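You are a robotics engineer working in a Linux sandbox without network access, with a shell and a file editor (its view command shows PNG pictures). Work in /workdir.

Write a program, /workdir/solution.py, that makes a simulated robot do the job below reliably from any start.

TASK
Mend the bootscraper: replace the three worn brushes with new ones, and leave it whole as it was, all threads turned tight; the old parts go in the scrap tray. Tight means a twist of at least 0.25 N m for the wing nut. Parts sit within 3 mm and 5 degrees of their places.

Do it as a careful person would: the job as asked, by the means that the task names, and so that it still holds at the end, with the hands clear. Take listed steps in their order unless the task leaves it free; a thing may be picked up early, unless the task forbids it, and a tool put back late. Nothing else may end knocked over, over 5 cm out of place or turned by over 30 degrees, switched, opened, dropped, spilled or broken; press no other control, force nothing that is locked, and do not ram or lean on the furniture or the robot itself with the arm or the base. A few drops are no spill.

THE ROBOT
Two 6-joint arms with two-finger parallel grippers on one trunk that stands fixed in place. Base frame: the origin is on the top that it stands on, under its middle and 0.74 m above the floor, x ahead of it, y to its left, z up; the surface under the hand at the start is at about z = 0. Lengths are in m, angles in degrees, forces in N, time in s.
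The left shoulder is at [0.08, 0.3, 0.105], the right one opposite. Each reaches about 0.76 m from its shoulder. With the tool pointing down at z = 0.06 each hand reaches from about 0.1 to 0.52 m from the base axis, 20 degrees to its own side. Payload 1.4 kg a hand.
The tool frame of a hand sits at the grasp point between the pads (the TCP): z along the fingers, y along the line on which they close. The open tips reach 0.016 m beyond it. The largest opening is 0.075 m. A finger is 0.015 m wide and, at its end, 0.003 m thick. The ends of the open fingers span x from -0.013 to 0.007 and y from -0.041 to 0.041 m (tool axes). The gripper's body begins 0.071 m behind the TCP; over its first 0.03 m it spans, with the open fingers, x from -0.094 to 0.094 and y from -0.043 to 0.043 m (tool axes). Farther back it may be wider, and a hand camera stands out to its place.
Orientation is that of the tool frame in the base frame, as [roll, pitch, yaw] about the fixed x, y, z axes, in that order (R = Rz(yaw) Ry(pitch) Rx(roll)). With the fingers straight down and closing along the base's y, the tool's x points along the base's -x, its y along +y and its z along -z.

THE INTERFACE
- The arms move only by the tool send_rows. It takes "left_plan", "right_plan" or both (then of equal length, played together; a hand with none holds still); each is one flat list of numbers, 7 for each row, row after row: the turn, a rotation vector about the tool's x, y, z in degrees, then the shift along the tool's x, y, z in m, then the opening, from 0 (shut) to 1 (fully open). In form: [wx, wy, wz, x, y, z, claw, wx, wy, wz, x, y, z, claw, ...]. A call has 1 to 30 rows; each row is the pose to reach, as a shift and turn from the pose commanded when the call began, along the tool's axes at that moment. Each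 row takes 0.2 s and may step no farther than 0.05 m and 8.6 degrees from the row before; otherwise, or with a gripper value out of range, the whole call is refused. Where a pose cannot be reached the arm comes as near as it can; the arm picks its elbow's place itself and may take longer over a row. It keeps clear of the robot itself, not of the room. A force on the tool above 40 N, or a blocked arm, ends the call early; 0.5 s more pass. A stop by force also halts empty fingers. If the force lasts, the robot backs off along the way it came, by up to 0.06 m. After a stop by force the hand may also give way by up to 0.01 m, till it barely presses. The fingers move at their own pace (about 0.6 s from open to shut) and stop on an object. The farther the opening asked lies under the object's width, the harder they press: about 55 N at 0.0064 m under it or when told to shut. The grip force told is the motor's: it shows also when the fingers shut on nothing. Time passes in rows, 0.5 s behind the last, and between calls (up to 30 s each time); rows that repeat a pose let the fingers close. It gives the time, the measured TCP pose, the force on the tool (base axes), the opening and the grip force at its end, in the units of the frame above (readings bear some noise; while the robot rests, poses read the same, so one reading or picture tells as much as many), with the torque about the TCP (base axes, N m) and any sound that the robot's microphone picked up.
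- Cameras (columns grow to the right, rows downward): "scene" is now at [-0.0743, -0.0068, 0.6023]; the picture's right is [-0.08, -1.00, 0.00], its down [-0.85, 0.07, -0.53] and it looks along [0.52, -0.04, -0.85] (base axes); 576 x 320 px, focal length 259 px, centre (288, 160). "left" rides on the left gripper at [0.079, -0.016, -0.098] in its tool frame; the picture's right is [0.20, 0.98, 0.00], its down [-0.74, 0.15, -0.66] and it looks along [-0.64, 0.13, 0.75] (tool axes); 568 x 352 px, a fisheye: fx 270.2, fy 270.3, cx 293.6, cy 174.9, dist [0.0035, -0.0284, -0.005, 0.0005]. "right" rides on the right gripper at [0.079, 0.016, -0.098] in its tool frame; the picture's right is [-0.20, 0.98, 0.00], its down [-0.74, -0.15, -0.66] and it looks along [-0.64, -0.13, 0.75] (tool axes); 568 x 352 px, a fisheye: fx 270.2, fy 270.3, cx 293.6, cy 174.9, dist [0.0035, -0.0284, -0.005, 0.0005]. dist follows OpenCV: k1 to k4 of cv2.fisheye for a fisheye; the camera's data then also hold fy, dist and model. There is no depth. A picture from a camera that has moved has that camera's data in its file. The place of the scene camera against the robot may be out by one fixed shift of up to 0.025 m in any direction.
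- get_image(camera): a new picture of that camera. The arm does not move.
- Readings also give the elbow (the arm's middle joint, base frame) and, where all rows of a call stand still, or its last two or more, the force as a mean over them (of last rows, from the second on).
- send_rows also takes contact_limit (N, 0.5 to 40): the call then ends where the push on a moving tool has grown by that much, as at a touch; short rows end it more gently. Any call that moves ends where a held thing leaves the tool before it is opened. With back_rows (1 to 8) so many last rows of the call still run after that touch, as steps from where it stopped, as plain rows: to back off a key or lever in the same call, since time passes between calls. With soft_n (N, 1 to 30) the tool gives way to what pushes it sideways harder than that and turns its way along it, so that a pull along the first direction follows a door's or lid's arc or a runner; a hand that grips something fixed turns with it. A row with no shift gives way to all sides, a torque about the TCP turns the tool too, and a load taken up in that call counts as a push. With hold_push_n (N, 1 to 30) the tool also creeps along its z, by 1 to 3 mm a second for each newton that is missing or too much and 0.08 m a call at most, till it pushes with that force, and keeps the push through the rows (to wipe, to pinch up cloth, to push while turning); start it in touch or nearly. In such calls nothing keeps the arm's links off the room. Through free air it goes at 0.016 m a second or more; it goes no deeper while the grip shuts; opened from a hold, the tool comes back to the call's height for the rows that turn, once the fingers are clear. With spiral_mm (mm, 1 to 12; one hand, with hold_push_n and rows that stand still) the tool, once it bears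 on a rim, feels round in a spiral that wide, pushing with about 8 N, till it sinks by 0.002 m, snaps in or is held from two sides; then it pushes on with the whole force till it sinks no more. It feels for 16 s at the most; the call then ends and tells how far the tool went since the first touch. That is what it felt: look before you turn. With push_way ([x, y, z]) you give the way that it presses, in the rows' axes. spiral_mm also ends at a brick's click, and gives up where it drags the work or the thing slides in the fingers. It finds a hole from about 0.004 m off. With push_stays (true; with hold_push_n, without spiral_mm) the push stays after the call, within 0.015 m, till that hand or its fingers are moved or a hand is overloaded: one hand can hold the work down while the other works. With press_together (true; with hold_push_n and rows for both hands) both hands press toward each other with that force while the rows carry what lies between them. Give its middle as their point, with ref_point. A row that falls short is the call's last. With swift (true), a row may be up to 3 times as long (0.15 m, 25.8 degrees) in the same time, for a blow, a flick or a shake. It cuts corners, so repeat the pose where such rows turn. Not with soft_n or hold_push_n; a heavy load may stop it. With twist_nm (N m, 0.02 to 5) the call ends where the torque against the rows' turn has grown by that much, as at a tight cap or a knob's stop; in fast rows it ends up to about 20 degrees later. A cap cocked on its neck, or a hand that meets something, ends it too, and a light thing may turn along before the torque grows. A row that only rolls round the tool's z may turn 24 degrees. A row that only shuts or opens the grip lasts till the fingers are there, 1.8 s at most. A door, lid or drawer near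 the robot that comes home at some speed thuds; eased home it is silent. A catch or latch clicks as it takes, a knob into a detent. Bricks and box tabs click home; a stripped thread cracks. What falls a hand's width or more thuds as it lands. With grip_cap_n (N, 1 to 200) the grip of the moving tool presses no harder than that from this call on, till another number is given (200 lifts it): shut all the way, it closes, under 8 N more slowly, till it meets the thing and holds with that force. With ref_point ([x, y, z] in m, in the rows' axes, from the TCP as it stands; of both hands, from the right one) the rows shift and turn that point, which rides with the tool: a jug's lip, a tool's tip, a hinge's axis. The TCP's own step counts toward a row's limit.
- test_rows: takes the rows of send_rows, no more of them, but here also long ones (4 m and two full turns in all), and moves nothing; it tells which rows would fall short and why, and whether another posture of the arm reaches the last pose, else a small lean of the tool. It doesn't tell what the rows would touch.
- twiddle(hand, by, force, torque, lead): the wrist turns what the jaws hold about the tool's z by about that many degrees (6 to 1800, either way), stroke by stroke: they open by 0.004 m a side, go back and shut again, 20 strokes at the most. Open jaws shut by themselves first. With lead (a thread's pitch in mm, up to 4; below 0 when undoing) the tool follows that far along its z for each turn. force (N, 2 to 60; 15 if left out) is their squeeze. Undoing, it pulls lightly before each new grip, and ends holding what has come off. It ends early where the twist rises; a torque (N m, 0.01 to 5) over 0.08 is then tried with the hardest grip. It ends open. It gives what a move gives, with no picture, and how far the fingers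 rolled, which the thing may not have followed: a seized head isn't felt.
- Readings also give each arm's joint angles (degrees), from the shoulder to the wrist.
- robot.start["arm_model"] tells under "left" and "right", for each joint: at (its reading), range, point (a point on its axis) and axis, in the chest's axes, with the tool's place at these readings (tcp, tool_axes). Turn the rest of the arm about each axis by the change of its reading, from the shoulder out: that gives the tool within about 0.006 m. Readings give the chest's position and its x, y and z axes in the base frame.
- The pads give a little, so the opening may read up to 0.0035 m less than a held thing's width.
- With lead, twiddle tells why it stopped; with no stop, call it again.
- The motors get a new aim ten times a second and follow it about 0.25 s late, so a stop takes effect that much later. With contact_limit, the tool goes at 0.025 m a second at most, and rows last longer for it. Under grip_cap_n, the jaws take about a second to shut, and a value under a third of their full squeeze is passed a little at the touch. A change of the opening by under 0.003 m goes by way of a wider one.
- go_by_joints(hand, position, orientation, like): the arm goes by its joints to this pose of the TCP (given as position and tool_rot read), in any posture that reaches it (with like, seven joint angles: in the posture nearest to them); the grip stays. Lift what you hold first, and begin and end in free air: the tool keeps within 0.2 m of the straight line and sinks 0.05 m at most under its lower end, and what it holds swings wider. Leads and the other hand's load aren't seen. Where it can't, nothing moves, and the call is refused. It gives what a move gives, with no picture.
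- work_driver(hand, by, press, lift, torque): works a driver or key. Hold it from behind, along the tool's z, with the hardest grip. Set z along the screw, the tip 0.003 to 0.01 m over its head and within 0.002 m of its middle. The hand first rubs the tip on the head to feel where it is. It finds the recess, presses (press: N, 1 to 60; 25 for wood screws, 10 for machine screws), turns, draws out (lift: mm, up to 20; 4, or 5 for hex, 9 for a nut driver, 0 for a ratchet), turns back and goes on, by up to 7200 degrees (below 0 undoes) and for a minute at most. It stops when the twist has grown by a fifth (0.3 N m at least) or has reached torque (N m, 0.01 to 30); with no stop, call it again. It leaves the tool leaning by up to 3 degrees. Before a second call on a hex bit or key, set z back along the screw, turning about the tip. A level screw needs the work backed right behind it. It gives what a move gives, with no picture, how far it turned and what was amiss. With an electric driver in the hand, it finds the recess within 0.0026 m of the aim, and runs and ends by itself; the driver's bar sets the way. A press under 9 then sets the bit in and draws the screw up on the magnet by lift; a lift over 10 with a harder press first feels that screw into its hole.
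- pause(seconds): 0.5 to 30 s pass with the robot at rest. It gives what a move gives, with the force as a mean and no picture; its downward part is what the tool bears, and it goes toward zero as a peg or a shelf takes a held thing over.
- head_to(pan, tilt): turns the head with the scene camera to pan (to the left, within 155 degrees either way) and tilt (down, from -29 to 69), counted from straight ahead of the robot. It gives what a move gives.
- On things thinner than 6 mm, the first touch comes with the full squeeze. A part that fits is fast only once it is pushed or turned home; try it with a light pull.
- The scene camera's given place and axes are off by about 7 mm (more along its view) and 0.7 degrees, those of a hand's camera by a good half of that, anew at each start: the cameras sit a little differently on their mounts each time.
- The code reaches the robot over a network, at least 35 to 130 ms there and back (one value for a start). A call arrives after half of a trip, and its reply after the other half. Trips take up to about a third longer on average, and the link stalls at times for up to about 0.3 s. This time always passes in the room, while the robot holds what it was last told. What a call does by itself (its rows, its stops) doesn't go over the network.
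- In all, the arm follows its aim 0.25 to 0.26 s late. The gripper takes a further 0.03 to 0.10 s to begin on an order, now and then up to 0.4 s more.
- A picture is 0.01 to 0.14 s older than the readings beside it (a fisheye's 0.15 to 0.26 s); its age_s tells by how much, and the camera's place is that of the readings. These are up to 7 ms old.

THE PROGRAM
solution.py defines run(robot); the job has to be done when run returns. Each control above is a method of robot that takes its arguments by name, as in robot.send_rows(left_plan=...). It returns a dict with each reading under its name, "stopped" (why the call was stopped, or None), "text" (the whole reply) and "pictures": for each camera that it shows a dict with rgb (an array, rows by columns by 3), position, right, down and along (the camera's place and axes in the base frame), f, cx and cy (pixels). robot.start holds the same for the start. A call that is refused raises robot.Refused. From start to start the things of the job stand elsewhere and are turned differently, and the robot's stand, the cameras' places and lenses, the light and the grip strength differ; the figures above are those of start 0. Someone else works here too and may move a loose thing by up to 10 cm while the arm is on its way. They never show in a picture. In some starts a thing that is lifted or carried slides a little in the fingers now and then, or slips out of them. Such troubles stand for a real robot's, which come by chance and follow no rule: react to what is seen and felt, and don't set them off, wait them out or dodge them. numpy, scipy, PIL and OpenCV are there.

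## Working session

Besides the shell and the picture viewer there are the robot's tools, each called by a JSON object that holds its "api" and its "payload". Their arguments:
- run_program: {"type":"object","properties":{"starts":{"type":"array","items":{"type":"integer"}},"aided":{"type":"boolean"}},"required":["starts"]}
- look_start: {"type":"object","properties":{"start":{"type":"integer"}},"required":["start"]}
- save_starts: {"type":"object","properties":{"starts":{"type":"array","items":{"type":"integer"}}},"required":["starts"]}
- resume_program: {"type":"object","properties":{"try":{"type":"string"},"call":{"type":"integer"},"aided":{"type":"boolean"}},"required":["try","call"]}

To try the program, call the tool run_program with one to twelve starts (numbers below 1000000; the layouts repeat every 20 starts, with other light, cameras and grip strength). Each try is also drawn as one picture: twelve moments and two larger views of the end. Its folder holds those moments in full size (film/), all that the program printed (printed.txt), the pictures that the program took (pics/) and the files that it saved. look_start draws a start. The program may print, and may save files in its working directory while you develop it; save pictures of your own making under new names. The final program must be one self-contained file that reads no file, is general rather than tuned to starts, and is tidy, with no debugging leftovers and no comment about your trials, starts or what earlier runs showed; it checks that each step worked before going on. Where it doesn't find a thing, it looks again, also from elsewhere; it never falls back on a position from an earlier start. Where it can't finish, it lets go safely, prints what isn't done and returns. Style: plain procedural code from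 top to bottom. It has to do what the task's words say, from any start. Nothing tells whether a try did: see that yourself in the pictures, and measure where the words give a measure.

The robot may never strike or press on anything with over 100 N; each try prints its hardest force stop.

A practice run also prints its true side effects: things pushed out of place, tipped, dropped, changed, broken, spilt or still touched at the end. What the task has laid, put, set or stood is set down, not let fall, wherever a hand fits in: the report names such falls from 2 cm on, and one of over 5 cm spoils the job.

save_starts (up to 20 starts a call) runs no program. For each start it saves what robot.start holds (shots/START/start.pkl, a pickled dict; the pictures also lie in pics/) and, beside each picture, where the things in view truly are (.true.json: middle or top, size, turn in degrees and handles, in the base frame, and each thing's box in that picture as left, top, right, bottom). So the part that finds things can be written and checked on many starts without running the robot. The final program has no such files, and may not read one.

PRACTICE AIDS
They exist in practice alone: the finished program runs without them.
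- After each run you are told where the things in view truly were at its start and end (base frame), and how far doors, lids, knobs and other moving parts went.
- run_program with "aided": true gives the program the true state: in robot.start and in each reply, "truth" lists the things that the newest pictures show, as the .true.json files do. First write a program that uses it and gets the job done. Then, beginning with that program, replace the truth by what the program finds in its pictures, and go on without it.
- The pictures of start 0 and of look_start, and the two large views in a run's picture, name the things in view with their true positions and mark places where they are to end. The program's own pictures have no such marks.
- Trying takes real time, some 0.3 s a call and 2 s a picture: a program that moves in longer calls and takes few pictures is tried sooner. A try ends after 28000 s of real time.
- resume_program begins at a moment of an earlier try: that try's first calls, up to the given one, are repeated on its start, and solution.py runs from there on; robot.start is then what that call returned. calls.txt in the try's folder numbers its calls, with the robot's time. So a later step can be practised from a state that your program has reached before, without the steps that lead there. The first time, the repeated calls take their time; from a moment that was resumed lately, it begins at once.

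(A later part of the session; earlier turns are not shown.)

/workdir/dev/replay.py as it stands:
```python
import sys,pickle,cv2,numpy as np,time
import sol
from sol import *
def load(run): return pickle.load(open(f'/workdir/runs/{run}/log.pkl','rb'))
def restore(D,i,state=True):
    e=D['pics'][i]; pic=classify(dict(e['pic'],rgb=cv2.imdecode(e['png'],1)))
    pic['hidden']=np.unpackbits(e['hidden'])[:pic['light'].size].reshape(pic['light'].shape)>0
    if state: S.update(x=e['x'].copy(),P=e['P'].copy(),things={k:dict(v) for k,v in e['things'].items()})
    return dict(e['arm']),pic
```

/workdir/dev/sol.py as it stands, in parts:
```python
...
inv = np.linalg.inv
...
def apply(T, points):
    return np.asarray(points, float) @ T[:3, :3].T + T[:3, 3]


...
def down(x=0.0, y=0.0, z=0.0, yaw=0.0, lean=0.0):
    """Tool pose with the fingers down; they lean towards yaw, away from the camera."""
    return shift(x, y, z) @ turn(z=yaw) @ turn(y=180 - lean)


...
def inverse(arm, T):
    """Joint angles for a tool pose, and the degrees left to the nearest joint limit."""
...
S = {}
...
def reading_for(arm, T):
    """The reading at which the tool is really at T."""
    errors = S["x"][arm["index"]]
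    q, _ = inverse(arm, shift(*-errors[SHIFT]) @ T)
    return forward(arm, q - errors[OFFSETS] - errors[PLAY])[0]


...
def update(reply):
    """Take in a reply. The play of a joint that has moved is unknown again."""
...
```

```bash
cd /workdir; ls runs; tail -n 56 runs/005_start5/log.txt | cut -c1-220
```

```text
002_start2
003_start2
003_start4
003_start5
004_start5
005_start0
005_start5
t49 r [ 335.7 -159.6  104.6] yaw 90.3 z [-0.1 -0.2] lag [ 2.  -1.5  5.6] F [-1.3 -0.9  2.1] Mz 0.04 gap 16.0 26.9 {'grip_cap_n': 30}  
t50 r [ 336.3 -159.7  104.4] yaw 116.7 z [-0.3 -0.1] lag [ 2.5 -1.3  3.7] F [1.8 2.6 5.8] Mz -0.11 gap 16.0 27.0   
      TRUE [('wing', [0.335, 0.044, 0.097], -90.0, 0), ('wing', [0.335, -0.16, 0.097], -64.0, 0), ('boot', [0.335, -0.058, 0.05], -90.0, 0)]
PHOTO 4 right
t52 r [ 336.3 -159.6  104.5] yaw 116.9 z [-0.3 -0.1] lag [ 2.5 -1.3  3.8] F [1.9 0.4 2. ] Mz -0.07 gap 55.0 0.1   
      TRUE [('wing', [0.335, 0.044, 0.097], -90.0, 0), ('wing', [0.335, -0.16, 0.097], -64.0, 0), ('boot', [0.335, -0.058, 0.05], -90.0, 0)]
t54 r [ 336.2 -152.   103.5] yaw -61.6 z [-0.9  1.2] lag [-0.8  8.6  3.9] F [1.3 1.8 3.1] Mz 0.04 gap 55.0 0.3   
t54 r [ 336.5 -160.5  103.5] yaw -63.4 z [-0.1 -0.3] lag [-0.4  7.7  1.8] F [3.6 3.8 3.2] Mz -0.01 gap 54.8 0.0   
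t57 r [ 337.7 -162.4  103.6] yaw -63.5 z [ 0.2 -0.7] lag [0.8 5.8 1.9] F [2.1 2.2 2.5] Mz 0.0 gap 16.0 26.3 {'grip_cap_n': 30}  
t60 r [ 335.7 -158.3  105.2] yaw 115.9 z [0.2 0.7] lag [2.1 7.4 1.9] F [2.7 3.5 3.3] Mz -0.08 gap 16.0 26.1   
      TRUE [('wing', [0.335, 0.044, 0.097], -90.0, 0), ('wing', [0.335, -0.16, 0.098], 115.0, 0), ('boot', [0.335, -0.058, 0.05], -90.0, 0)]
PHOTO 5 right
t61 r [ 336.6 -160.9  104.9] yaw 115.9 z [ 0.6 -0.1] lag [3.  4.8 1.6] F [2.4 1.  1.3] Mz -0.03 gap 55.0 0.0   
      TRUE [('wing', [0.335, 0.044, 0.097], -90.0, 0), ('wing', [0.335, -0.16, 0.098], 115.0, 0), ('boot', [0.335, -0.058, 0.05], -90.0, 0)]
t63 r [ 328.4 -162.1  104.6] yaw -62.5 z [-1.9 -1. ] lag [-8.4  6.1  2.9] F [3.2 2.6 4. ] Mz 0.1 gap 54.8 0.0   
t64 r [ 339.  -162.1  103.9] yaw -63.2 z [ 0.4 -0.6] lag [-5.5  3.6  0.5] F [3.  1.2 2. ] Mz 0.0 gap 55.0 0.3   
t66 r [ 338.9 -163.3  103.7] yaw -63.4 z [ 0.6 -0.8] lag [-5.7  2.5  0.3] F [-1.3  0.1  0.7] Mz 0.02 gap 16.0 26.6 {'grip_cap_n': 30}  
t69 r [ 335.9 -157.6  105.1] yaw 115.2 z [0.1 1.2] lag [-5.3  5.6  0.1] F [-0.6  1.3  1.2] Mz -0.12 gap 16.0 26.4   
      TRUE [('wing', [0.335, 0.044, 0.097], -90.0, 0), ('wing', [0.335, -0.16, 0.098], -72.0, 0), ('boot', [0.335, -0.058, 0.05], -90.0, 0)]
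PHOTO 6 right
t70 r [ 342.6 -158.6  105.5] yaw 115.4 z [2.  0.6] lag [1.4 4.6 0.2] F [1.3 1.1 0.9] Mz -0.07 gap 54.8 0.1   
      TRUE [('wing', [0.335, 0.044, 0.097], -90.0, 0), ('wing', [0.335, -0.16, 0.098], -72.0, 0), ('boot', [0.335, -0.058, 0.05], -90.0, 0)]
t73 r [ 341.8 -164.5  103.2] yaw -63.2 z [ 0.9 -1. ] lag [-2.8  1.3 -0.8] F [ 2.7  1.  -0.3] Mz 0.06 gap 54.8 0.0   
t73 r [ 340.8 -162.9  104.6] yaw -63.7 z [ 0.8 -0.9] lag [ 1.8 -2.  -3.2] F [2.9 0.2 0.8] Mz 0.06 gap 54.8 0.1   
t76 r [ 338.9 -163.5  104.6] yaw -63.7 z [ 0.4 -1.1] lag [-0.1 -2.6 -3.1] F [ 2.5 -0.3  0.3] Mz 0.07 gap 15.4 26.1 {'grip_cap_n': 30}  
t78 r [ 333.2 -153.2  105.7] yaw 115.3 z [-0.5  1.9] lag [-2.4  5.2 -3.5] F [-2.1  0.6  0.1] Mz -0.12 gap 14.8 28.8   
      TRUE [('wing', [0.335, 0.044, 0.097], -90.0, 0), ('wing', [0.335, -0.16, 0.099], 98.0, 0), ('boot', [0.335, -0.058, 0.05], -90.0, 0)]
PHOTO 7 right
t80 r [ 334.7 -155.9  106.6] yaw 115.7 z [-0.   1.3] lag [-0.9  2.5 -2.7] F [2.2 1.3 1.7] Mz -0.05 gap 54.8 0.0   
      TRUE [('wing', [0.335, 0.044, 0.097], -90.0, 0), ('wing', [0.335, -0.16, 0.099], 98.0, 0), ('boot', [0.335, -0.058, 0.05], -90.0, 0)]
t82 r [ 340.2 -158.   107.7] yaw -63.3 z [0.8 0.1] lag [ 1.3  2.9 -0.7] F [4.8 1.7 2.8] Mz 0.05 gap 54.8 0.0   
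t83 r [ 336.8 -159.4  107.2] yaw -63.3 z [ 0.4 -0.1] lag [ 2.   3.1 -1. ] F [ 3.1  0.6 -0.1] Mz 0.0 gap 54.8 0.0   
t85 r [ 336.4 -160.3  106.9] yaw -63.5 z [ 0.4 -0. ] lag [ 1.6  2.2 -1.3] F [1.2 0.2 0.5] Mz 0.03 gap 15.2 26.3 {'grip_cap_n': 30}  
t88 r [ 335.6 -159.3  108.3] yaw 115.4 z [0.3 0.9] lag [ 4.1  0.8 -1.5] F [3.8 1.3 3.1] Mz -0.11 gap 15.2 27.0   
      TRUE [('wing', [0.335, 0.044, 0.097], -90.0, 0), ('wing', [0.335, -0.16, 0.1], -83.0, 0), ('boot', [0.335, -0.058, 0.05], -90.0, 0)]
PHOTO 8 right
t89 r [ 334.7 -158.4  108.2] yaw 115.6 z [0.2 0.8] lag [ 3.2  1.6 -1.5] F [2.5 0.4 1. ] Mz -0.05 gap 55.2 0.1   
      TRUE [('wing', [0.335, 0.044, 0.097], -90.0, 0), ('wing', [0.335, -0.16, 0.1], -83.0, 0), ('boot', [0.335, -0.058, 0.05], -90.0, 0)]
t92 r [ 336.4 -159.6  107.9] yaw -63.2 z [0.1 0.1] lag [ 1.6  2.9 -0.8] F [3.  2.3 1.3] Mz 0.05 gap 55.2 0.2   
t92 r [ 335.1 -160.1  107.3] yaw -63.3 z [-0.1 -0. ] lag [ 0.6  2.4 -1.5] F [1.4 1.4 1.2] Mz 0.0 gap 55.2 0.0   
t95 r [ 336.5 -160.6  107.1] yaw -63.4 z [ 0.6 -0. ] lag [ 2.   1.9 -1.8] F [-0.3  1.9 -1.2] Mz -0.03 gap 15.2 25.9 {'grip_cap_n': 30}  
t98 r [ 335.7 -158.9  108.6] yaw 115.8 z [0.4 0.9] lag [ 4.5  1.2 -1.9] F [6.1 3.3 1.9] Mz -0.1 gap 15.2 26.3   
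      TRUE [('wing', [0.335, 0.044, 0.097], -90.0, 0), ('wing', [0.335, -0.16, 0.1], 97.0, 0), ('boot', [0.335, -0.058, 0.05], -90.0, 0)]
PHOTO 9 right
t99 r [ 334.5 -158.6  108.8] yaw 116.0 z [0.2 0.8] lag [ 3.3  1.4 -1.6] F [3.  0.9 0.6] Mz -0.02 gap 55.2 0.0   
      TRUE [('wing', [0.335, 0.044, 0.097], -90.0, 0), ('wing', [0.335, -0.16, 0.1], 98.0, 0), ('boot', [0.335, -0.058, 0.05], -90.0, 0)]
t101 r [ 335.7 -160.4  108.7] yaw -63.0 z [ 0. -0.] lag [ 1.2  2.1 -0.7] F [-0.5 -0.9 -0.8] Mz 0.04 gap 55.2 0.0   
t102 r [ 335.8 -160.3  108.7] yaw -63.2 z [ 0.1 -0.1] lag [ 0.9  1.4 -0.6] F [1.6 1.1 1.3] Mz 0.04 gap 55.2 0.1   
t105 r [ 336.3 -160.1  108.1] yaw -63.4 z [ 0.2 -0.2] lag [ 1.4  1.6 -1.3] F [-0.5  0.1  0.4] Mz 0.0 gap 15.2 28.1 {'grip_cap_n': 30}  
t107 r [ 335.4 -158.5  109.3] yaw 115.7 z [0.1 0.9] lag [ 3.8  0.8 -1.6] F [4.4 2.2 1.6] Mz -0.11 gap 15.2 28.3   
      TRUE [('wing', [0.335, 0.044, 0.097], -90.0, 0), ('wing', [0.335, -0.16, 0.101], -83.0, 0), ('boot', [0.335, -0.058, 0.05], -90.0, 0)]
PHOTO 10 right
t109 r [ 334.1 -159.   108.4] yaw 115.8 z [-0.2  0.7] lag [ 2.5  0.2 -2.5] F [3.4 1.4 0.2] Mz -0.05 gap 55.2 0.1   
      TRUE [('wing', [0.335, 0.044, 0.097], -90.0, 0), ('wing', [0.335, -0.16, 0.101], -83.0, 0), ('boot', [0.335, -0.058, 0.05], -90.0, 0)]
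t111 r [ 335.4 -158.8  109.6] yaw -63.0 z [ 0.  -0.2] lag [ 0.6  2.8 -0.3] F [3.5 1.1 0.6] Mz 0.03 gap 55.2 0.0   
t112 r [ 335.  -160.1  107.9] yaw -63.2 z [-0.3 -0.1] lag [-0.4  2.3 -1.5] F [ 1.2  0.4 -0.1] Mz -0.01 gap 55.2 0.1   
```

```bash
cd /workdir
sed -n '38,200p' runs/005_start0/log.txt | cut -c1-200; cd dev; python3 - <<'E'
from replay import *
np.set_printoptions(precision=2,linewidth=200,suppress=True)
D=load('005_start5'); M=D['moves']
for a,b in zip(M[36:62],M[37:]):
    print('dcmd',(b['qs']-a['qs']),'dq',b['q']-a['q'],'lag',b['q']-b['qs'])
E
```

```text
PHOTO 1 right
  see base
   fit 0.98 surprise 10.1 [ 5.8 13.4  3.3] [ 3.7  0.3 -6.8]
t39 r [ 382.8 -239.4  145.5] yaw 59.7 z [ 0.6 -0.1] lag [-2.   1.1  0.5] F [-4.3 -0.1 -1.9] Mz -0.06 gap 75.0 0.1   
PHOTO 2 right
  see base
   fit 0.97 surprise 3.2 [-0.5 -0.4  1.1] [ 0.2 -0.1 -0.2]
t41 r [ 385.4 -214.7  132.5] yaw 89.0 z [-0.8 -0.4] lag [ 0.7 -2.3 -2.4] F [3.5 0.8 1. ] Mz -0.05 gap 75.0 0.0   
PHOTO 3 right
  see base
   fit 0.96 surprise 8.5 [0.7 3.1 0.7] [ 0.4 -0.2  0.2]
t42 r [ 385.6 -211.8  104.9] yaw 89.7 z [ 0.2 -0.2] lag [ 1.4 -2.4 -2.9] F [3.8 1.1 1.3] Mz -0.04 gap 75.0 0.0   
t43 r [ 384.8 -211.2  105.9] yaw 90.1 z [0.2 0.3] lag [ 1.7 -1.7 -2. ] F [3.2 1.9 0.9] Mz -0.04 gap 75.0 0.0   
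t43 r [ 384.4 -211.2  105.5] yaw 90.1 z [0.2 0.2] lag [ 1.5 -1.  -1.5] F [2.8 0.3 1.8] Mz 0.0 gap 75.0 0.1   
t44 r [ 384.3 -212.4  105.4] yaw 89.9 z [0.1 0.2] lag [ 1.2 -1.3 -1.1] F [2.2 0.1 1.3] Mz -0.03 gap 75.0 0.0   
t48 r [ 384.5 -211.7  104.9] yaw 90.0 z [0.2 0.2] lag [ 1.5 -0.7 -1.6] F [ 0.7 -0.2 -0.2] Mz 0.02 gap 16.0 27.1 {'grip_cap_n': 30}  
t48 r [ 384.7 -210.9  105.2] yaw 104.1 z [-0.2 -0. ] lag [ 1.6 -1.1 -2. ] F [3.8 1.2 1. ] Mz -0.12 gap 16.0 26.4   
      TRUE [('wing', [0.385, -0.006, 0.097], -90.0, 0), ('wing', [0.385, -0.209, 0.097], -76.0, 0), ('boot', [0.385, -0.107, 0.05], -90.0, 0)]
PHOTO 4 right
t50 r [ 384.2 -210.9  105. ] yaw 104.2 z [-0.4  0.2] lag [ 1.1 -1.1 -2.2] F [3.1 0.3 1. ] Mz -0.03 gap 54.9 0.1   
      TRUE [('wing', [0.385, -0.006, 0.097], -90.0, 0), ('wing', [0.385, -0.209, 0.097], -76.0, 0), ('boot', [0.385, -0.107, 0.05], -90.0, 0)]
t52 r [ 361.9 -204.3  100.7] yaw -54.6 z [0.  0.6] lag [-10.3   7.8  -0.7] F [ 0.9 -1.  -0.1] Mz 2.93 gap 65.7 30.9   
t54 r [ 385.1 -214.9  106.6] yaw -85.8 z [-0.8  0.5] lag [-9.5  4.   0.5] F [3.4 1.5 1. ] Mz -0.05 gap 55.1 0.0  stopped in row 3 (right hand): the held thing left the tool; the commanded pose is now 
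t56 r [ 369.4 -221.6  105.4] yaw -85.4 z [-4.5 -1.2] lag [-15.5  -6.4  -2.1] F [-0.1 -2.4  3.1] Mz -0.02 gap 4.0 27.8 {'grip_cap_n': 30}  
t59 r [ 370.9 -197.6  108. ] yaw 92.2 z [-5.6  3.3] lag [-26.1  18.4  -4.3] F [-1.6  6.4  1.6] Mz -0.18 gap 4.2 34.1   
      TRUE [('wing', [0.403, -0.006, 0.097], -100.0, 0), ('wing', [0.369, -0.208, 0.098], 89.0, 0), ('boot', [0.386, -0.107, 0.05], -100.0, 0)]
PHOTO 5 right
t60 r [ 388.3 -203.   108.3] yaw 93.8 z [-1.8  2.6] lag [-8.5 12.7 -4.4] F [-0.4  3.8  0.5] Mz -0.07 gap 54.9 0.6   
      TRUE [('wing', [0.403, -0.006, 0.097], -100.0, 0), ('wing', [0.369, -0.208, 0.098], 90.0, 0), ('boot', [0.386, -0.107, 0.05], -100.0, 0)]
t63 r [ 384.1 -214.9  105.2] yaw -85.4 z [-1.7  0.1] lag [-0.9 -0.2 -2.3] F [3.3 0.1 1. ] Mz 0.08 gap 54.9 0.1   
t64 r [ 382.4 -212.5  105.4] yaw -76.3 z [-0.4  0.2] lag [-3.  -0.7 -3.1] F [ 1.1 -0.5 -0.1] Mz -0.04 gap 54.9 0.0   
t66 r [ 370.8 -222.   104. ] yaw -75.0 z [-2.8 -2.4] lag [-14.6  -9.8  -5.4] F [-0.9 -1.7 -0.4] Mz -0.03 gap 3.2 55.1 {'grip_cap_n': 30} stopped in row 1 (right hand): the held thing left the tool; th
t69 r [ 367.5 -198.1  106.2] yaw 103.8 z [-5.4  2.5] lag [-15.3  23.2  -2.6] F [0.1 8.5 1.7] Mz -0.13 gap 3.6 30.2   
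      TRUE [('wing', [0.403, -0.006, 0.097], -100.0, 0), ('wing', [0.369, -0.208, 0.098], -78.0, 0), ('boot', [0.386, -0.107, 0.05], -100.0, 0)]
PHOTO 6 right
t70 r [ 381.1 -216.7  108.7] yaw 104.4 z [-2.4 -1.6] lag [-1.6  4.2 -1.1] F [-0.4  0.1 -0.3] Mz -0.05 gap 55.1 0.0   
      TRUE [('wing', [0.403, -0.006, 0.097], -100.0, 0), ('wing', [0.369, -0.208, 0.098], -76.0, 0), ('boot', [0.386, -0.107, 0.05], -100.0, 0)]
t72 r [ 370.8 -216.4  105.2] yaw -74.2 z [-3.4 -1.4] lag [0.  5.6 0.7] F [5.3 1.  2. ] Mz 0.1 gap 55.1 0.1   
t73 r [ 379.3 -215.4  104.5] yaw -75.1 z [-1.2 -0.8] lag [-5.2  2.4 -1.9] F [-0.7  0.7 -0.6] Mz 0.01 gap 55.3 1.0   
t76 r [ 370.5 -222.4  103.8] yaw -75.0 z [-3.2 -2.6] lag [-14.   -4.4  -3.3] F [-1.4 -0.4  0.9] Mz -0.01 gap 3.4 35.2 {'grip_cap_n': 30} stopped in row 1 (right hand): the held thing left the tool; th
t78 r [ 367.7 -198.1  105.9] yaw 103.8 z [-5.6  2.2] lag [-14.7  23.6  -2.6] F [-2.2 10.1  1.2] Mz -0.16 gap 3.8 30.1   
      TRUE [('wing', [0.403, -0.007, 0.097], -100.0, 0), ('wing', [0.369, -0.208, 0.099], 102.0, 0), ('boot', [0.386, -0.107, 0.05], -100.0, 0)]
PHOTO 7 right
t80 r [ 382.9 -217.9  109.1] yaw 104.5 z [-2.2 -1.9] lag [ 0.5  3.4 -0.5] F [2.1 2.2 1.1] Mz -0.06 gap 54.9 0.1   
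      TRUE [('wing', [0.403, -0.007, 0.097], -100.0, 0), ('wing', [0.369, -0.208, 0.099], 106.0, 0), ('boot', [0.386, -0.107, 0.05], -100.0, 0)]
t82 r [ 370.4 -217.6  105.3] yaw -74.4 z [-3.7 -1.7] lag [-0.1  4.8  1. ] F [4.9 0.6 2.3] Mz 0.04 gap 54.9 0.1   
t82 r [ 379.3 -216.6  105. ] yaw -74.9 z [-1.1 -1.1] lag [-5.4  0.5 -1.8] F [4.2 0.2 0.7] Mz -0.01 gap 55.1 0.1   
t86 r [ 372.2 -222.9  104. ] yaw -74.7 z [-2.5 -2.5] lag [-12.4  -5.7  -3.3] F [-0.9 -0.8  0.8] Mz 0.06 gap 3.2 28.9 {'grip_cap_n': 30}  
t89 r [ 367.9 -196.2  106.1] yaw 102.8 z [-5.3  3. ] lag [-28.6  20.4  -5.9] F [-5.1  8.2  1.3] Mz -0.23 gap 3.6 30.7   
      TRUE [('wing', [0.403, -0.007, 0.097], -100.0, 0), ('wing', [0.369, -0.208, 0.1], -79.0, 0), ('boot', [0.386, -0.107, 0.05], -100.0, 0)]
PHOTO 8 right
t90 r [ 389.6 -213.6  108.6] yaw 103.6 z [-0.7  0.1] lag [-6.7  2.5 -4.4] F [-0.4  0.5 -0.8] Mz -0.05 gap 54.9 0.7   
      TRUE [('wing', [0.403, -0.007, 0.097], -100.0, 0), ('wing', [0.369, -0.208, 0.1], -76.0, 0), ('boot', [0.386, -0.107, 0.05], -100.0, 0)]
t93 r [ 386.6 -221.2  106.2] yaw -75.0 z [ 0.5 -1.9] lag [ 1.9 -4.2 -1.2] F [ 4.9 -1.8  1.9] Mz 0.08 gap 54.9 0.7   
t93 r [ 386.5 -220.5  106.2] yaw -75.3 z [ 0.4 -1.9] lag [  3.9 -12.7  -3.3] F [ 3.3 -3.7  2.3] Mz 0.13 gap 54.9 0.7   
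t96 r [ 382.1 -212.7  107.4] yaw -75.6 z [-0.6  0.4] lag [-0.4 -5.  -1.8] F [ 1.8 -0.6  0.8] Mz 0.05 gap 0.0 11.3 {'grip_cap_n': 30}  
t99 r [ 396.6 -208.4  113.9] yaw 103.4 z [1.  1.3] lag [ 2.6 -1.5 -1.7] F [4.8 1.9 1.1] Mz -0.07 gap 0.0 11.6   
      TRUE [('wing', [0.403, -0.007, 0.097], -100.0, 0), ('wing', [0.369, -0.208, 0.1], -127.0, 0), ('boot', [0.386, -0.107, 0.05], -100.0, 0)]
PHOTO 9 right
t100 r [ 411.9 -201.5  116.9] yaw 103.8 z [5.  2.6] lag [18.1  5.3  1.3] F [5.4 2.  1.2] Mz -0.08 gap 54.7 0.0   
      TRUE [('wing', [0.403, -0.007, 0.097], -100.0, 0), ('wing', [0.369, -0.208, 0.1], -115.0, 0), ('boot', [0.386, -0.107, 0.05], -100.0, 0)]
t102 r [ 385.3 -214.6  107.2] yaw -75.4 z [-0.2 -0.1] lag [ 2.8 -6.9 -2.7] F [ 4.7 -0.7  1. ] Mz 0.06 gap 54.9 0.4   
t103 r [ 383.7 -210.1  108.2] yaw -75.3 z [-0.1  0.3] lag [ 1.9 -4.9 -3.1] F [ 0.9 -1.6  0. ] Mz 0.04 gap 54.9 0.3   
t106 r [ 369.  -210.9  108.4] yaw -74.7 z [-3.4 -0.2] lag [-12.7  -5.4  -3.4] F [ 0.2 -0.5  1.6] Mz -0.01 gap 15.6 27.3 {'grip_cap_n': 30}  
t108 r [ 370.1 -206.9  110.8] yaw 102.4 z [-5.4  0.4] lag [-23.6  -2.1  -6.6] F [-0.7  1.9  0.7] Mz -0.1 gap 15.4 28.4   
      TRUE [('wing', [0.403, -0.007, 0.097], -100.0, 0), ('wing', [0.369, -0.208, 0.1], 81.0, 0), ('boot', [0.386, -0.107, 0.05], -100.0, 0)]
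PHOTO 10 right
t109 r [ 388.  -203.3  113.4] yaw 103.4 z [-0.5  1.2] lag [-5.5  1.2 -4.3] F [ 0.4  0.4 -0.2] Mz -0.06 gap 55.5 0.8   
      TRUE [('wing', [0.403, -0.007, 0.097], -100.0, 0), ('wing', [0.369, -0.208, 0.1], 81.0, 0), ('boot', [0.386, -0.107, 0.05], -100.0, 0)]
t112 r [ 385.6 -221.3  108.1] yaw -74.9 z [ 0.7 -2.3] lag [  3.8 -15.9  -4.2] F [ 5.8 -3.9  2.8] Mz 0.15 gap 55.5 0.8   
t112 r [ 380.6 -213.4  108.5] yaw -75.0 z [-0.5 -0.4] lag [ -0.2 -17.2  -5. ] F [-1.  -3.2 -1.8] Mz 0.14 gap 55.7 1.5   
dcmd [ 0.35  0.27  6.99 -7.03 -0.16 -0.65] dq [ 0.4  0.   6.5 -6.9 -0.1 -0.8] lag [-0.31 -0.52 -0.8   0.43  0.2   0.21]
dcmd [-0.03  0.26  0.52 -0.18 -0.19  0.2 ] dq [ 0.   0.2  0.8 -0.2  0.   0. ] lag [-0.28 -0.58 -0.51  0.41  0.39  0.01]
dcmd [0. 0. 0. 0. 0. 0.] dq [0. 0. 0. 0. 0. 0.] lag [-0.28 -0.58 -0.51  0.41  0.39  0.01]
dcmd [  1.09  -4.3    4.91  -0.63  -0.08 -25.87] dq [  1.   -3.8   4.7  -0.7  -0.2 -25.4] lag [-0.37 -0.08 -0.73  0.34  0.27  0.48]
dcmd [0. 0. 0. 0. 0. 0.] dq [ 0.1  0.   0.   0.   0.1 -0.1] lag [-0.27 -0.08 -0.73  0.34  0.37  0.38]
dcmd [-15.66   1.01  -1.06   0.12   1.18 164.38] dq [-15.    1.2  -1.   -0.1  -1.4 163.5] lag [ 0.39  0.12 -0.67  0.12 -2.21 -0.5 ]
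dcmd [-0.58 -1.27  0.84 -0.07  1.39  0.81] dq [-0.7 -1.1  1.1 -0.2  1.6  1.1] lag [ 0.27  0.29 -0.41 -0.01 -2.   -0.2 ]
dcmd [0. 0. 0. 0. 0. 0.] dq [-0.1 -0.1  0.  -0.2  0.5  0.1] lag [ 0.17  0.19 -0.41 -0.21 -1.5  -0.1 ]
dcmd [  15.88   -0.59    0.93   -0.02   -1.11 -164.15] dq [  15.7   -0.7    0.4   -0.3   -1.2 -163.7] lag [-0.01  0.07 -0.94 -0.49 -1.59  0.35]
dcmd [0. 0. 0. 0. 0. 0.] dq [ 0.   0.   0.3 -0.1  0.8  0. ] lag [-0.01  0.07 -0.64 -0.59 -0.79  0.35]
dcmd [-15.88   0.57  -1.05   0.16   1.11 164.15] dq [-15.4   0.9  -1.    2.6   0.  163.1] lag [ 0.47  0.4  -0.59  1.86 -1.9  -0.7 ]
dcmd [-0.15 -0.26 -0.03 -1.8  -0.29  0.2 ] dq [-0.3  0.   0.  -2.3  0.4  0.3] lag [ 0.32  0.66 -0.56  1.36 -1.21 -0.61]
dcmd [0. 0. 0. 0. 0. 0.] dq [-0.1 -0.2  0.3  0.   0.3  0.2] lag [ 0.22  0.46 -0.26  1.36 -0.91 -0.41]
dcmd [  15.79   -0.51    0.87   -0.03   -0.53 -164.21] dq [  15.8   -0.6    0.3   -0.3   -1.9 -162.9] lag [ 0.23  0.38 -0.83  1.09 -2.28  0.9 ]
dcmd [0. 0. 0. 0. 0. 0.] dq [-0.1 -0.1  0.2 -1.4  1.5 -0.3] lag [ 0.13  0.28 -0.63 -0.31 -0.78  0.6 ]
dcmd [-15.79   0.5   -0.99   0.17   0.53 164.21] dq [-15.9   1.1  -1.1   1.5   0.6 162.6] lag [ 0.02  0.88 -0.74  1.03 -0.71 -1.01]
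dcmd [ 0.48 -0.4  -0.12  1.05 -1.25  0.33] dq [ 0.3 -0.3  0.1  0.2 -0.1  0.9] lag [-0.16  0.98 -0.52  0.18  0.44 -0.43]
dcmd [0. 0. 0. 0. 0. 0.] dq [0.  0.  0.  0.4 0.1 0. ] lag [-0.16  0.98 -0.52  0.58  0.54 -0.43]
dcmd [  15.9    -0.51    0.4     0.07   -0.62 -164.11] dq [  16.    -0.6    0.4   -0.3   -3.1 -163. ] lag [-0.06  0.89 -0.52  0.2  -1.93  0.68]
dcmd [0. 0. 0. 0. 0. 0.] dq [-0.1 -0.2  0.2 -0.1  0.8 -0.5] lag [-0.16  0.69 -0.32  0.1  -1.13  0.18]
dcmd [-15.9    0.5   -0.53   0.06   0.62 164.11] dq [-15.6   0.8  -1.1   0.3   1.3 163.4] lag [ 0.14  0.99 -0.89  0.34 -0.46 -0.53]
dcmd [-0.13 -0.22  0.38  0.59 -0.16 -0.44] dq [ 0.  -0.4  0.6  0.2  0.   0. ] lag [ 0.26  0.81 -0.67 -0.05 -0.3  -0.09]
dcmd [0. 0. 0. 0. 0. 0.] dq [-0.2 -0.1  0.2 -0.1  0.   0. ] lag [ 0.06  0.71 -0.47 -0.15 -0.3  -0.09]
dcmd [  16.01   -0.66    0.47    0.08   -0.83 -164.01] dq [  15.5   -0.5    0.2   -0.1   -0.8 -163.5] lag [-0.45  0.88 -0.74 -0.33 -0.27  0.41]
dcmd [0. 0. 0. 0. 0. 0.] dq [0.2 0.  0.  0.1 0.1 0. ] lag [-0.25  0.88 -0.74 -0.23 -0.17  0.41]
dcmd [-16.01   0.65  -0.6    0.06   0.83 164.01] dq [-15.6   0.7  -0.7   0.5   0.5 163.3] lag [ 0.16  0.92 -0.84  0.22 -0.5  -0.29]
```

```bash
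cd /workdir/dev
python3 - <<'E'
from replay import *
np.set_printoptions(precision=2,linewidth=200,suppress=True)
D=load('005_start5'); arm=D['S']['arms']['right']
print(arm['range'].T); print('tool',arm['tool'].round(4)); 
for a,p in zip(arm['axes'],arm['points']): print((arm['tool'][:3,:3].T@a).round(3), (1000*apply(inv(arm['tool']),p)).round(1))
S.update(x=np.zeros(42))
for off in (-6,-3,0,3):
  S['x'][arm['index'][3]]=off
  for r in (.385,.438):
    row=[]
    for L in (0,8,14,20):
        m=[inverse(arm,reading_for(arm,down(.06+r,-.3,.118,th,L)))[1] for th in (0,30,60,75,90,110,125)]
        row.append(' '.join('%4.0f'%v for v in m))
    print(off,r,' | '.join(row))
for run in ('005_start5','005_start0'):
    M=load(run)['moves'][3:33]; arm=load(run)['S']['arms']['right']
    q=np.array([inverse(arm,m['read'])[0] for m in M]); qs=np.array([m['qs'] for m in M])
    dq=np.diff(q,axis=0); lag=(q-qs)[1:]
    print(run,'q-fine vs q',(q-np.array([m['q'] for m in M])).mean(0),(q-np.array([m['q'] for m in M])).std(0))
    for j in range(6):
        p=dq[:,j]>.3; n=dq[:,j]<-.3
        print(j,'up %.2f +-%.2f  down %.2f +-%.2f'%(lag[p,j].mean(),lag[p,j].std(),lag[n,j].mean(),lag[n,j].std()), 'slope',np.polyfit(np.abs(dq[p|n,j]),(lag[:,j]*-np.sign(dq[:,j]))[p|n],1))
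E
```

```text
[[-148.  -88.    2.  -88.    2. -118.]
 [ 173.  118.  175.   88.  178.  118.]]
tool [[-1.    0.   -0.03  0.4 ]
 [ 0.    1.    0.01 -0.29]
 [ 0.03  0.01 -1.    0.02]
 [ 0.    0.    0.    1.  ]]
[ 0.03  0.01 -1.  ] [335.4  -6.   71.1]
[0.01 1.   0.01] [316.5  -5.5  29.7]
[0.01 1.   0.01] [ 206.5   -2.1 -210.3]
[0.01 1.   0.01] [ -44.     0.6 -240.2]
[ 1.   -0.01  0.  ] [ -83.5    0.4 -166.2]
[0. 0. 1.] [ -44.    -0.1 -131. ]
-6 0.385   -4   -3   -1    1    2    4   -1 |    8    7    5    4    2   -1   -5 |   17   15    9    5    1   -4   -8 |   26   22   13    7    0   -8  -14
-6 0.438  -15  -13  -14  -10   -7   -3   -2 |   -2   -3   -5   -6   -7   -9  -10 |   10    8    1   -3   -8  -14  -18 |   21   17    7   -1   -9  -20  -29
-3 0.385   -1   -0    2    4    5    7   -1 |   11   10    8    7    5    2   -5 |   20   18   12    8    4   -1   -7 |   29   25   16   10    3   -5  -11
-3 0.438  -12  -10  -11   -7   -4   -0   -2 |    1    0   -2   -3   -4   -6   -7 |   13   11    4   -0   -5  -11  -15 |   24   20   10    2   -6  -17  -26
0 0.385    2    3    5    7    8   10   -1 |   14   13   11   10    8    5   -5 |   23   21   15   11    7    2   -7 |   32   28   19   13    6   -2  -11
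0 0.438   -9   -7   -8   -4   -1    3   -2 |    4    3    1    0   -1   -3   -5 |   16   14    7    3   -2   -8  -12 |   27   23   13    5   -3  -14  -23
3 0.385    5    6    8   10   11   13   -1 |   17   16   14   13   11    8   -5 |   26   24   18   14   10    5   -7 |   35   31   22   16    9    1  -11
3 0.438   -6   -4   -5   -1    2    6   -2 |    7    6    4    3    2   -0   -5 |   19   17   10    6    1   -5   -9 |   30   26   16    8    0  -11  -20
005_start5 q-fine vs q [ 0.02 -0.02 -0.01  0.03  0.    0.03] [0.03 0.03 0.05 0.05 0.02 0.04]
0 up -0.30 +-0.11  down 0.20 +-0.11 slope [0.05 0.17]
1 up -0.38 +-0.10  down 0.55 +-0.18 slope [-0.01  0.48]
2 up -0.49 +-0.13  down 0.41 +-0.13 slope [-0.07  0.53]
3 up -0.28 +-0.23  down 0.38 +-0.16 slope [0.08 0.23]
4 up -0.48 +-0.09  down 0.41 +-0.12 slope [-0.04  0.48]
5 up -0.21 +-0.20  down 0.24 +-0.19 slope [-0.02  0.25]
005_start0 q-fine vs q [-0.01 -0.02  0.03 -0.02 -0.   -0.01] [0.04 0.04 0.05 0.04 0.04 0.05]
0 up -0.26 +-0.19  down 0.25 +-0.17 slope [0.01 0.24]
1 up -0.42 +-0.10  down 0.61 +-0.17 slope [0.01 0.51]
2 up -0.62 +-0.18  down 0.39 +-0.17 slope [-0.11  0.64]
3 up -0.27 +-0.11  down 0.63 +-0.15 slope [0.06 0.35]
4 up -0.32 +-0.10  down 0.24 +-0.13 slope [0.01 0.28]
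5 up -0.45 +-0.20  down 0.25 +-0.12 slope [0.05 0.28]
```

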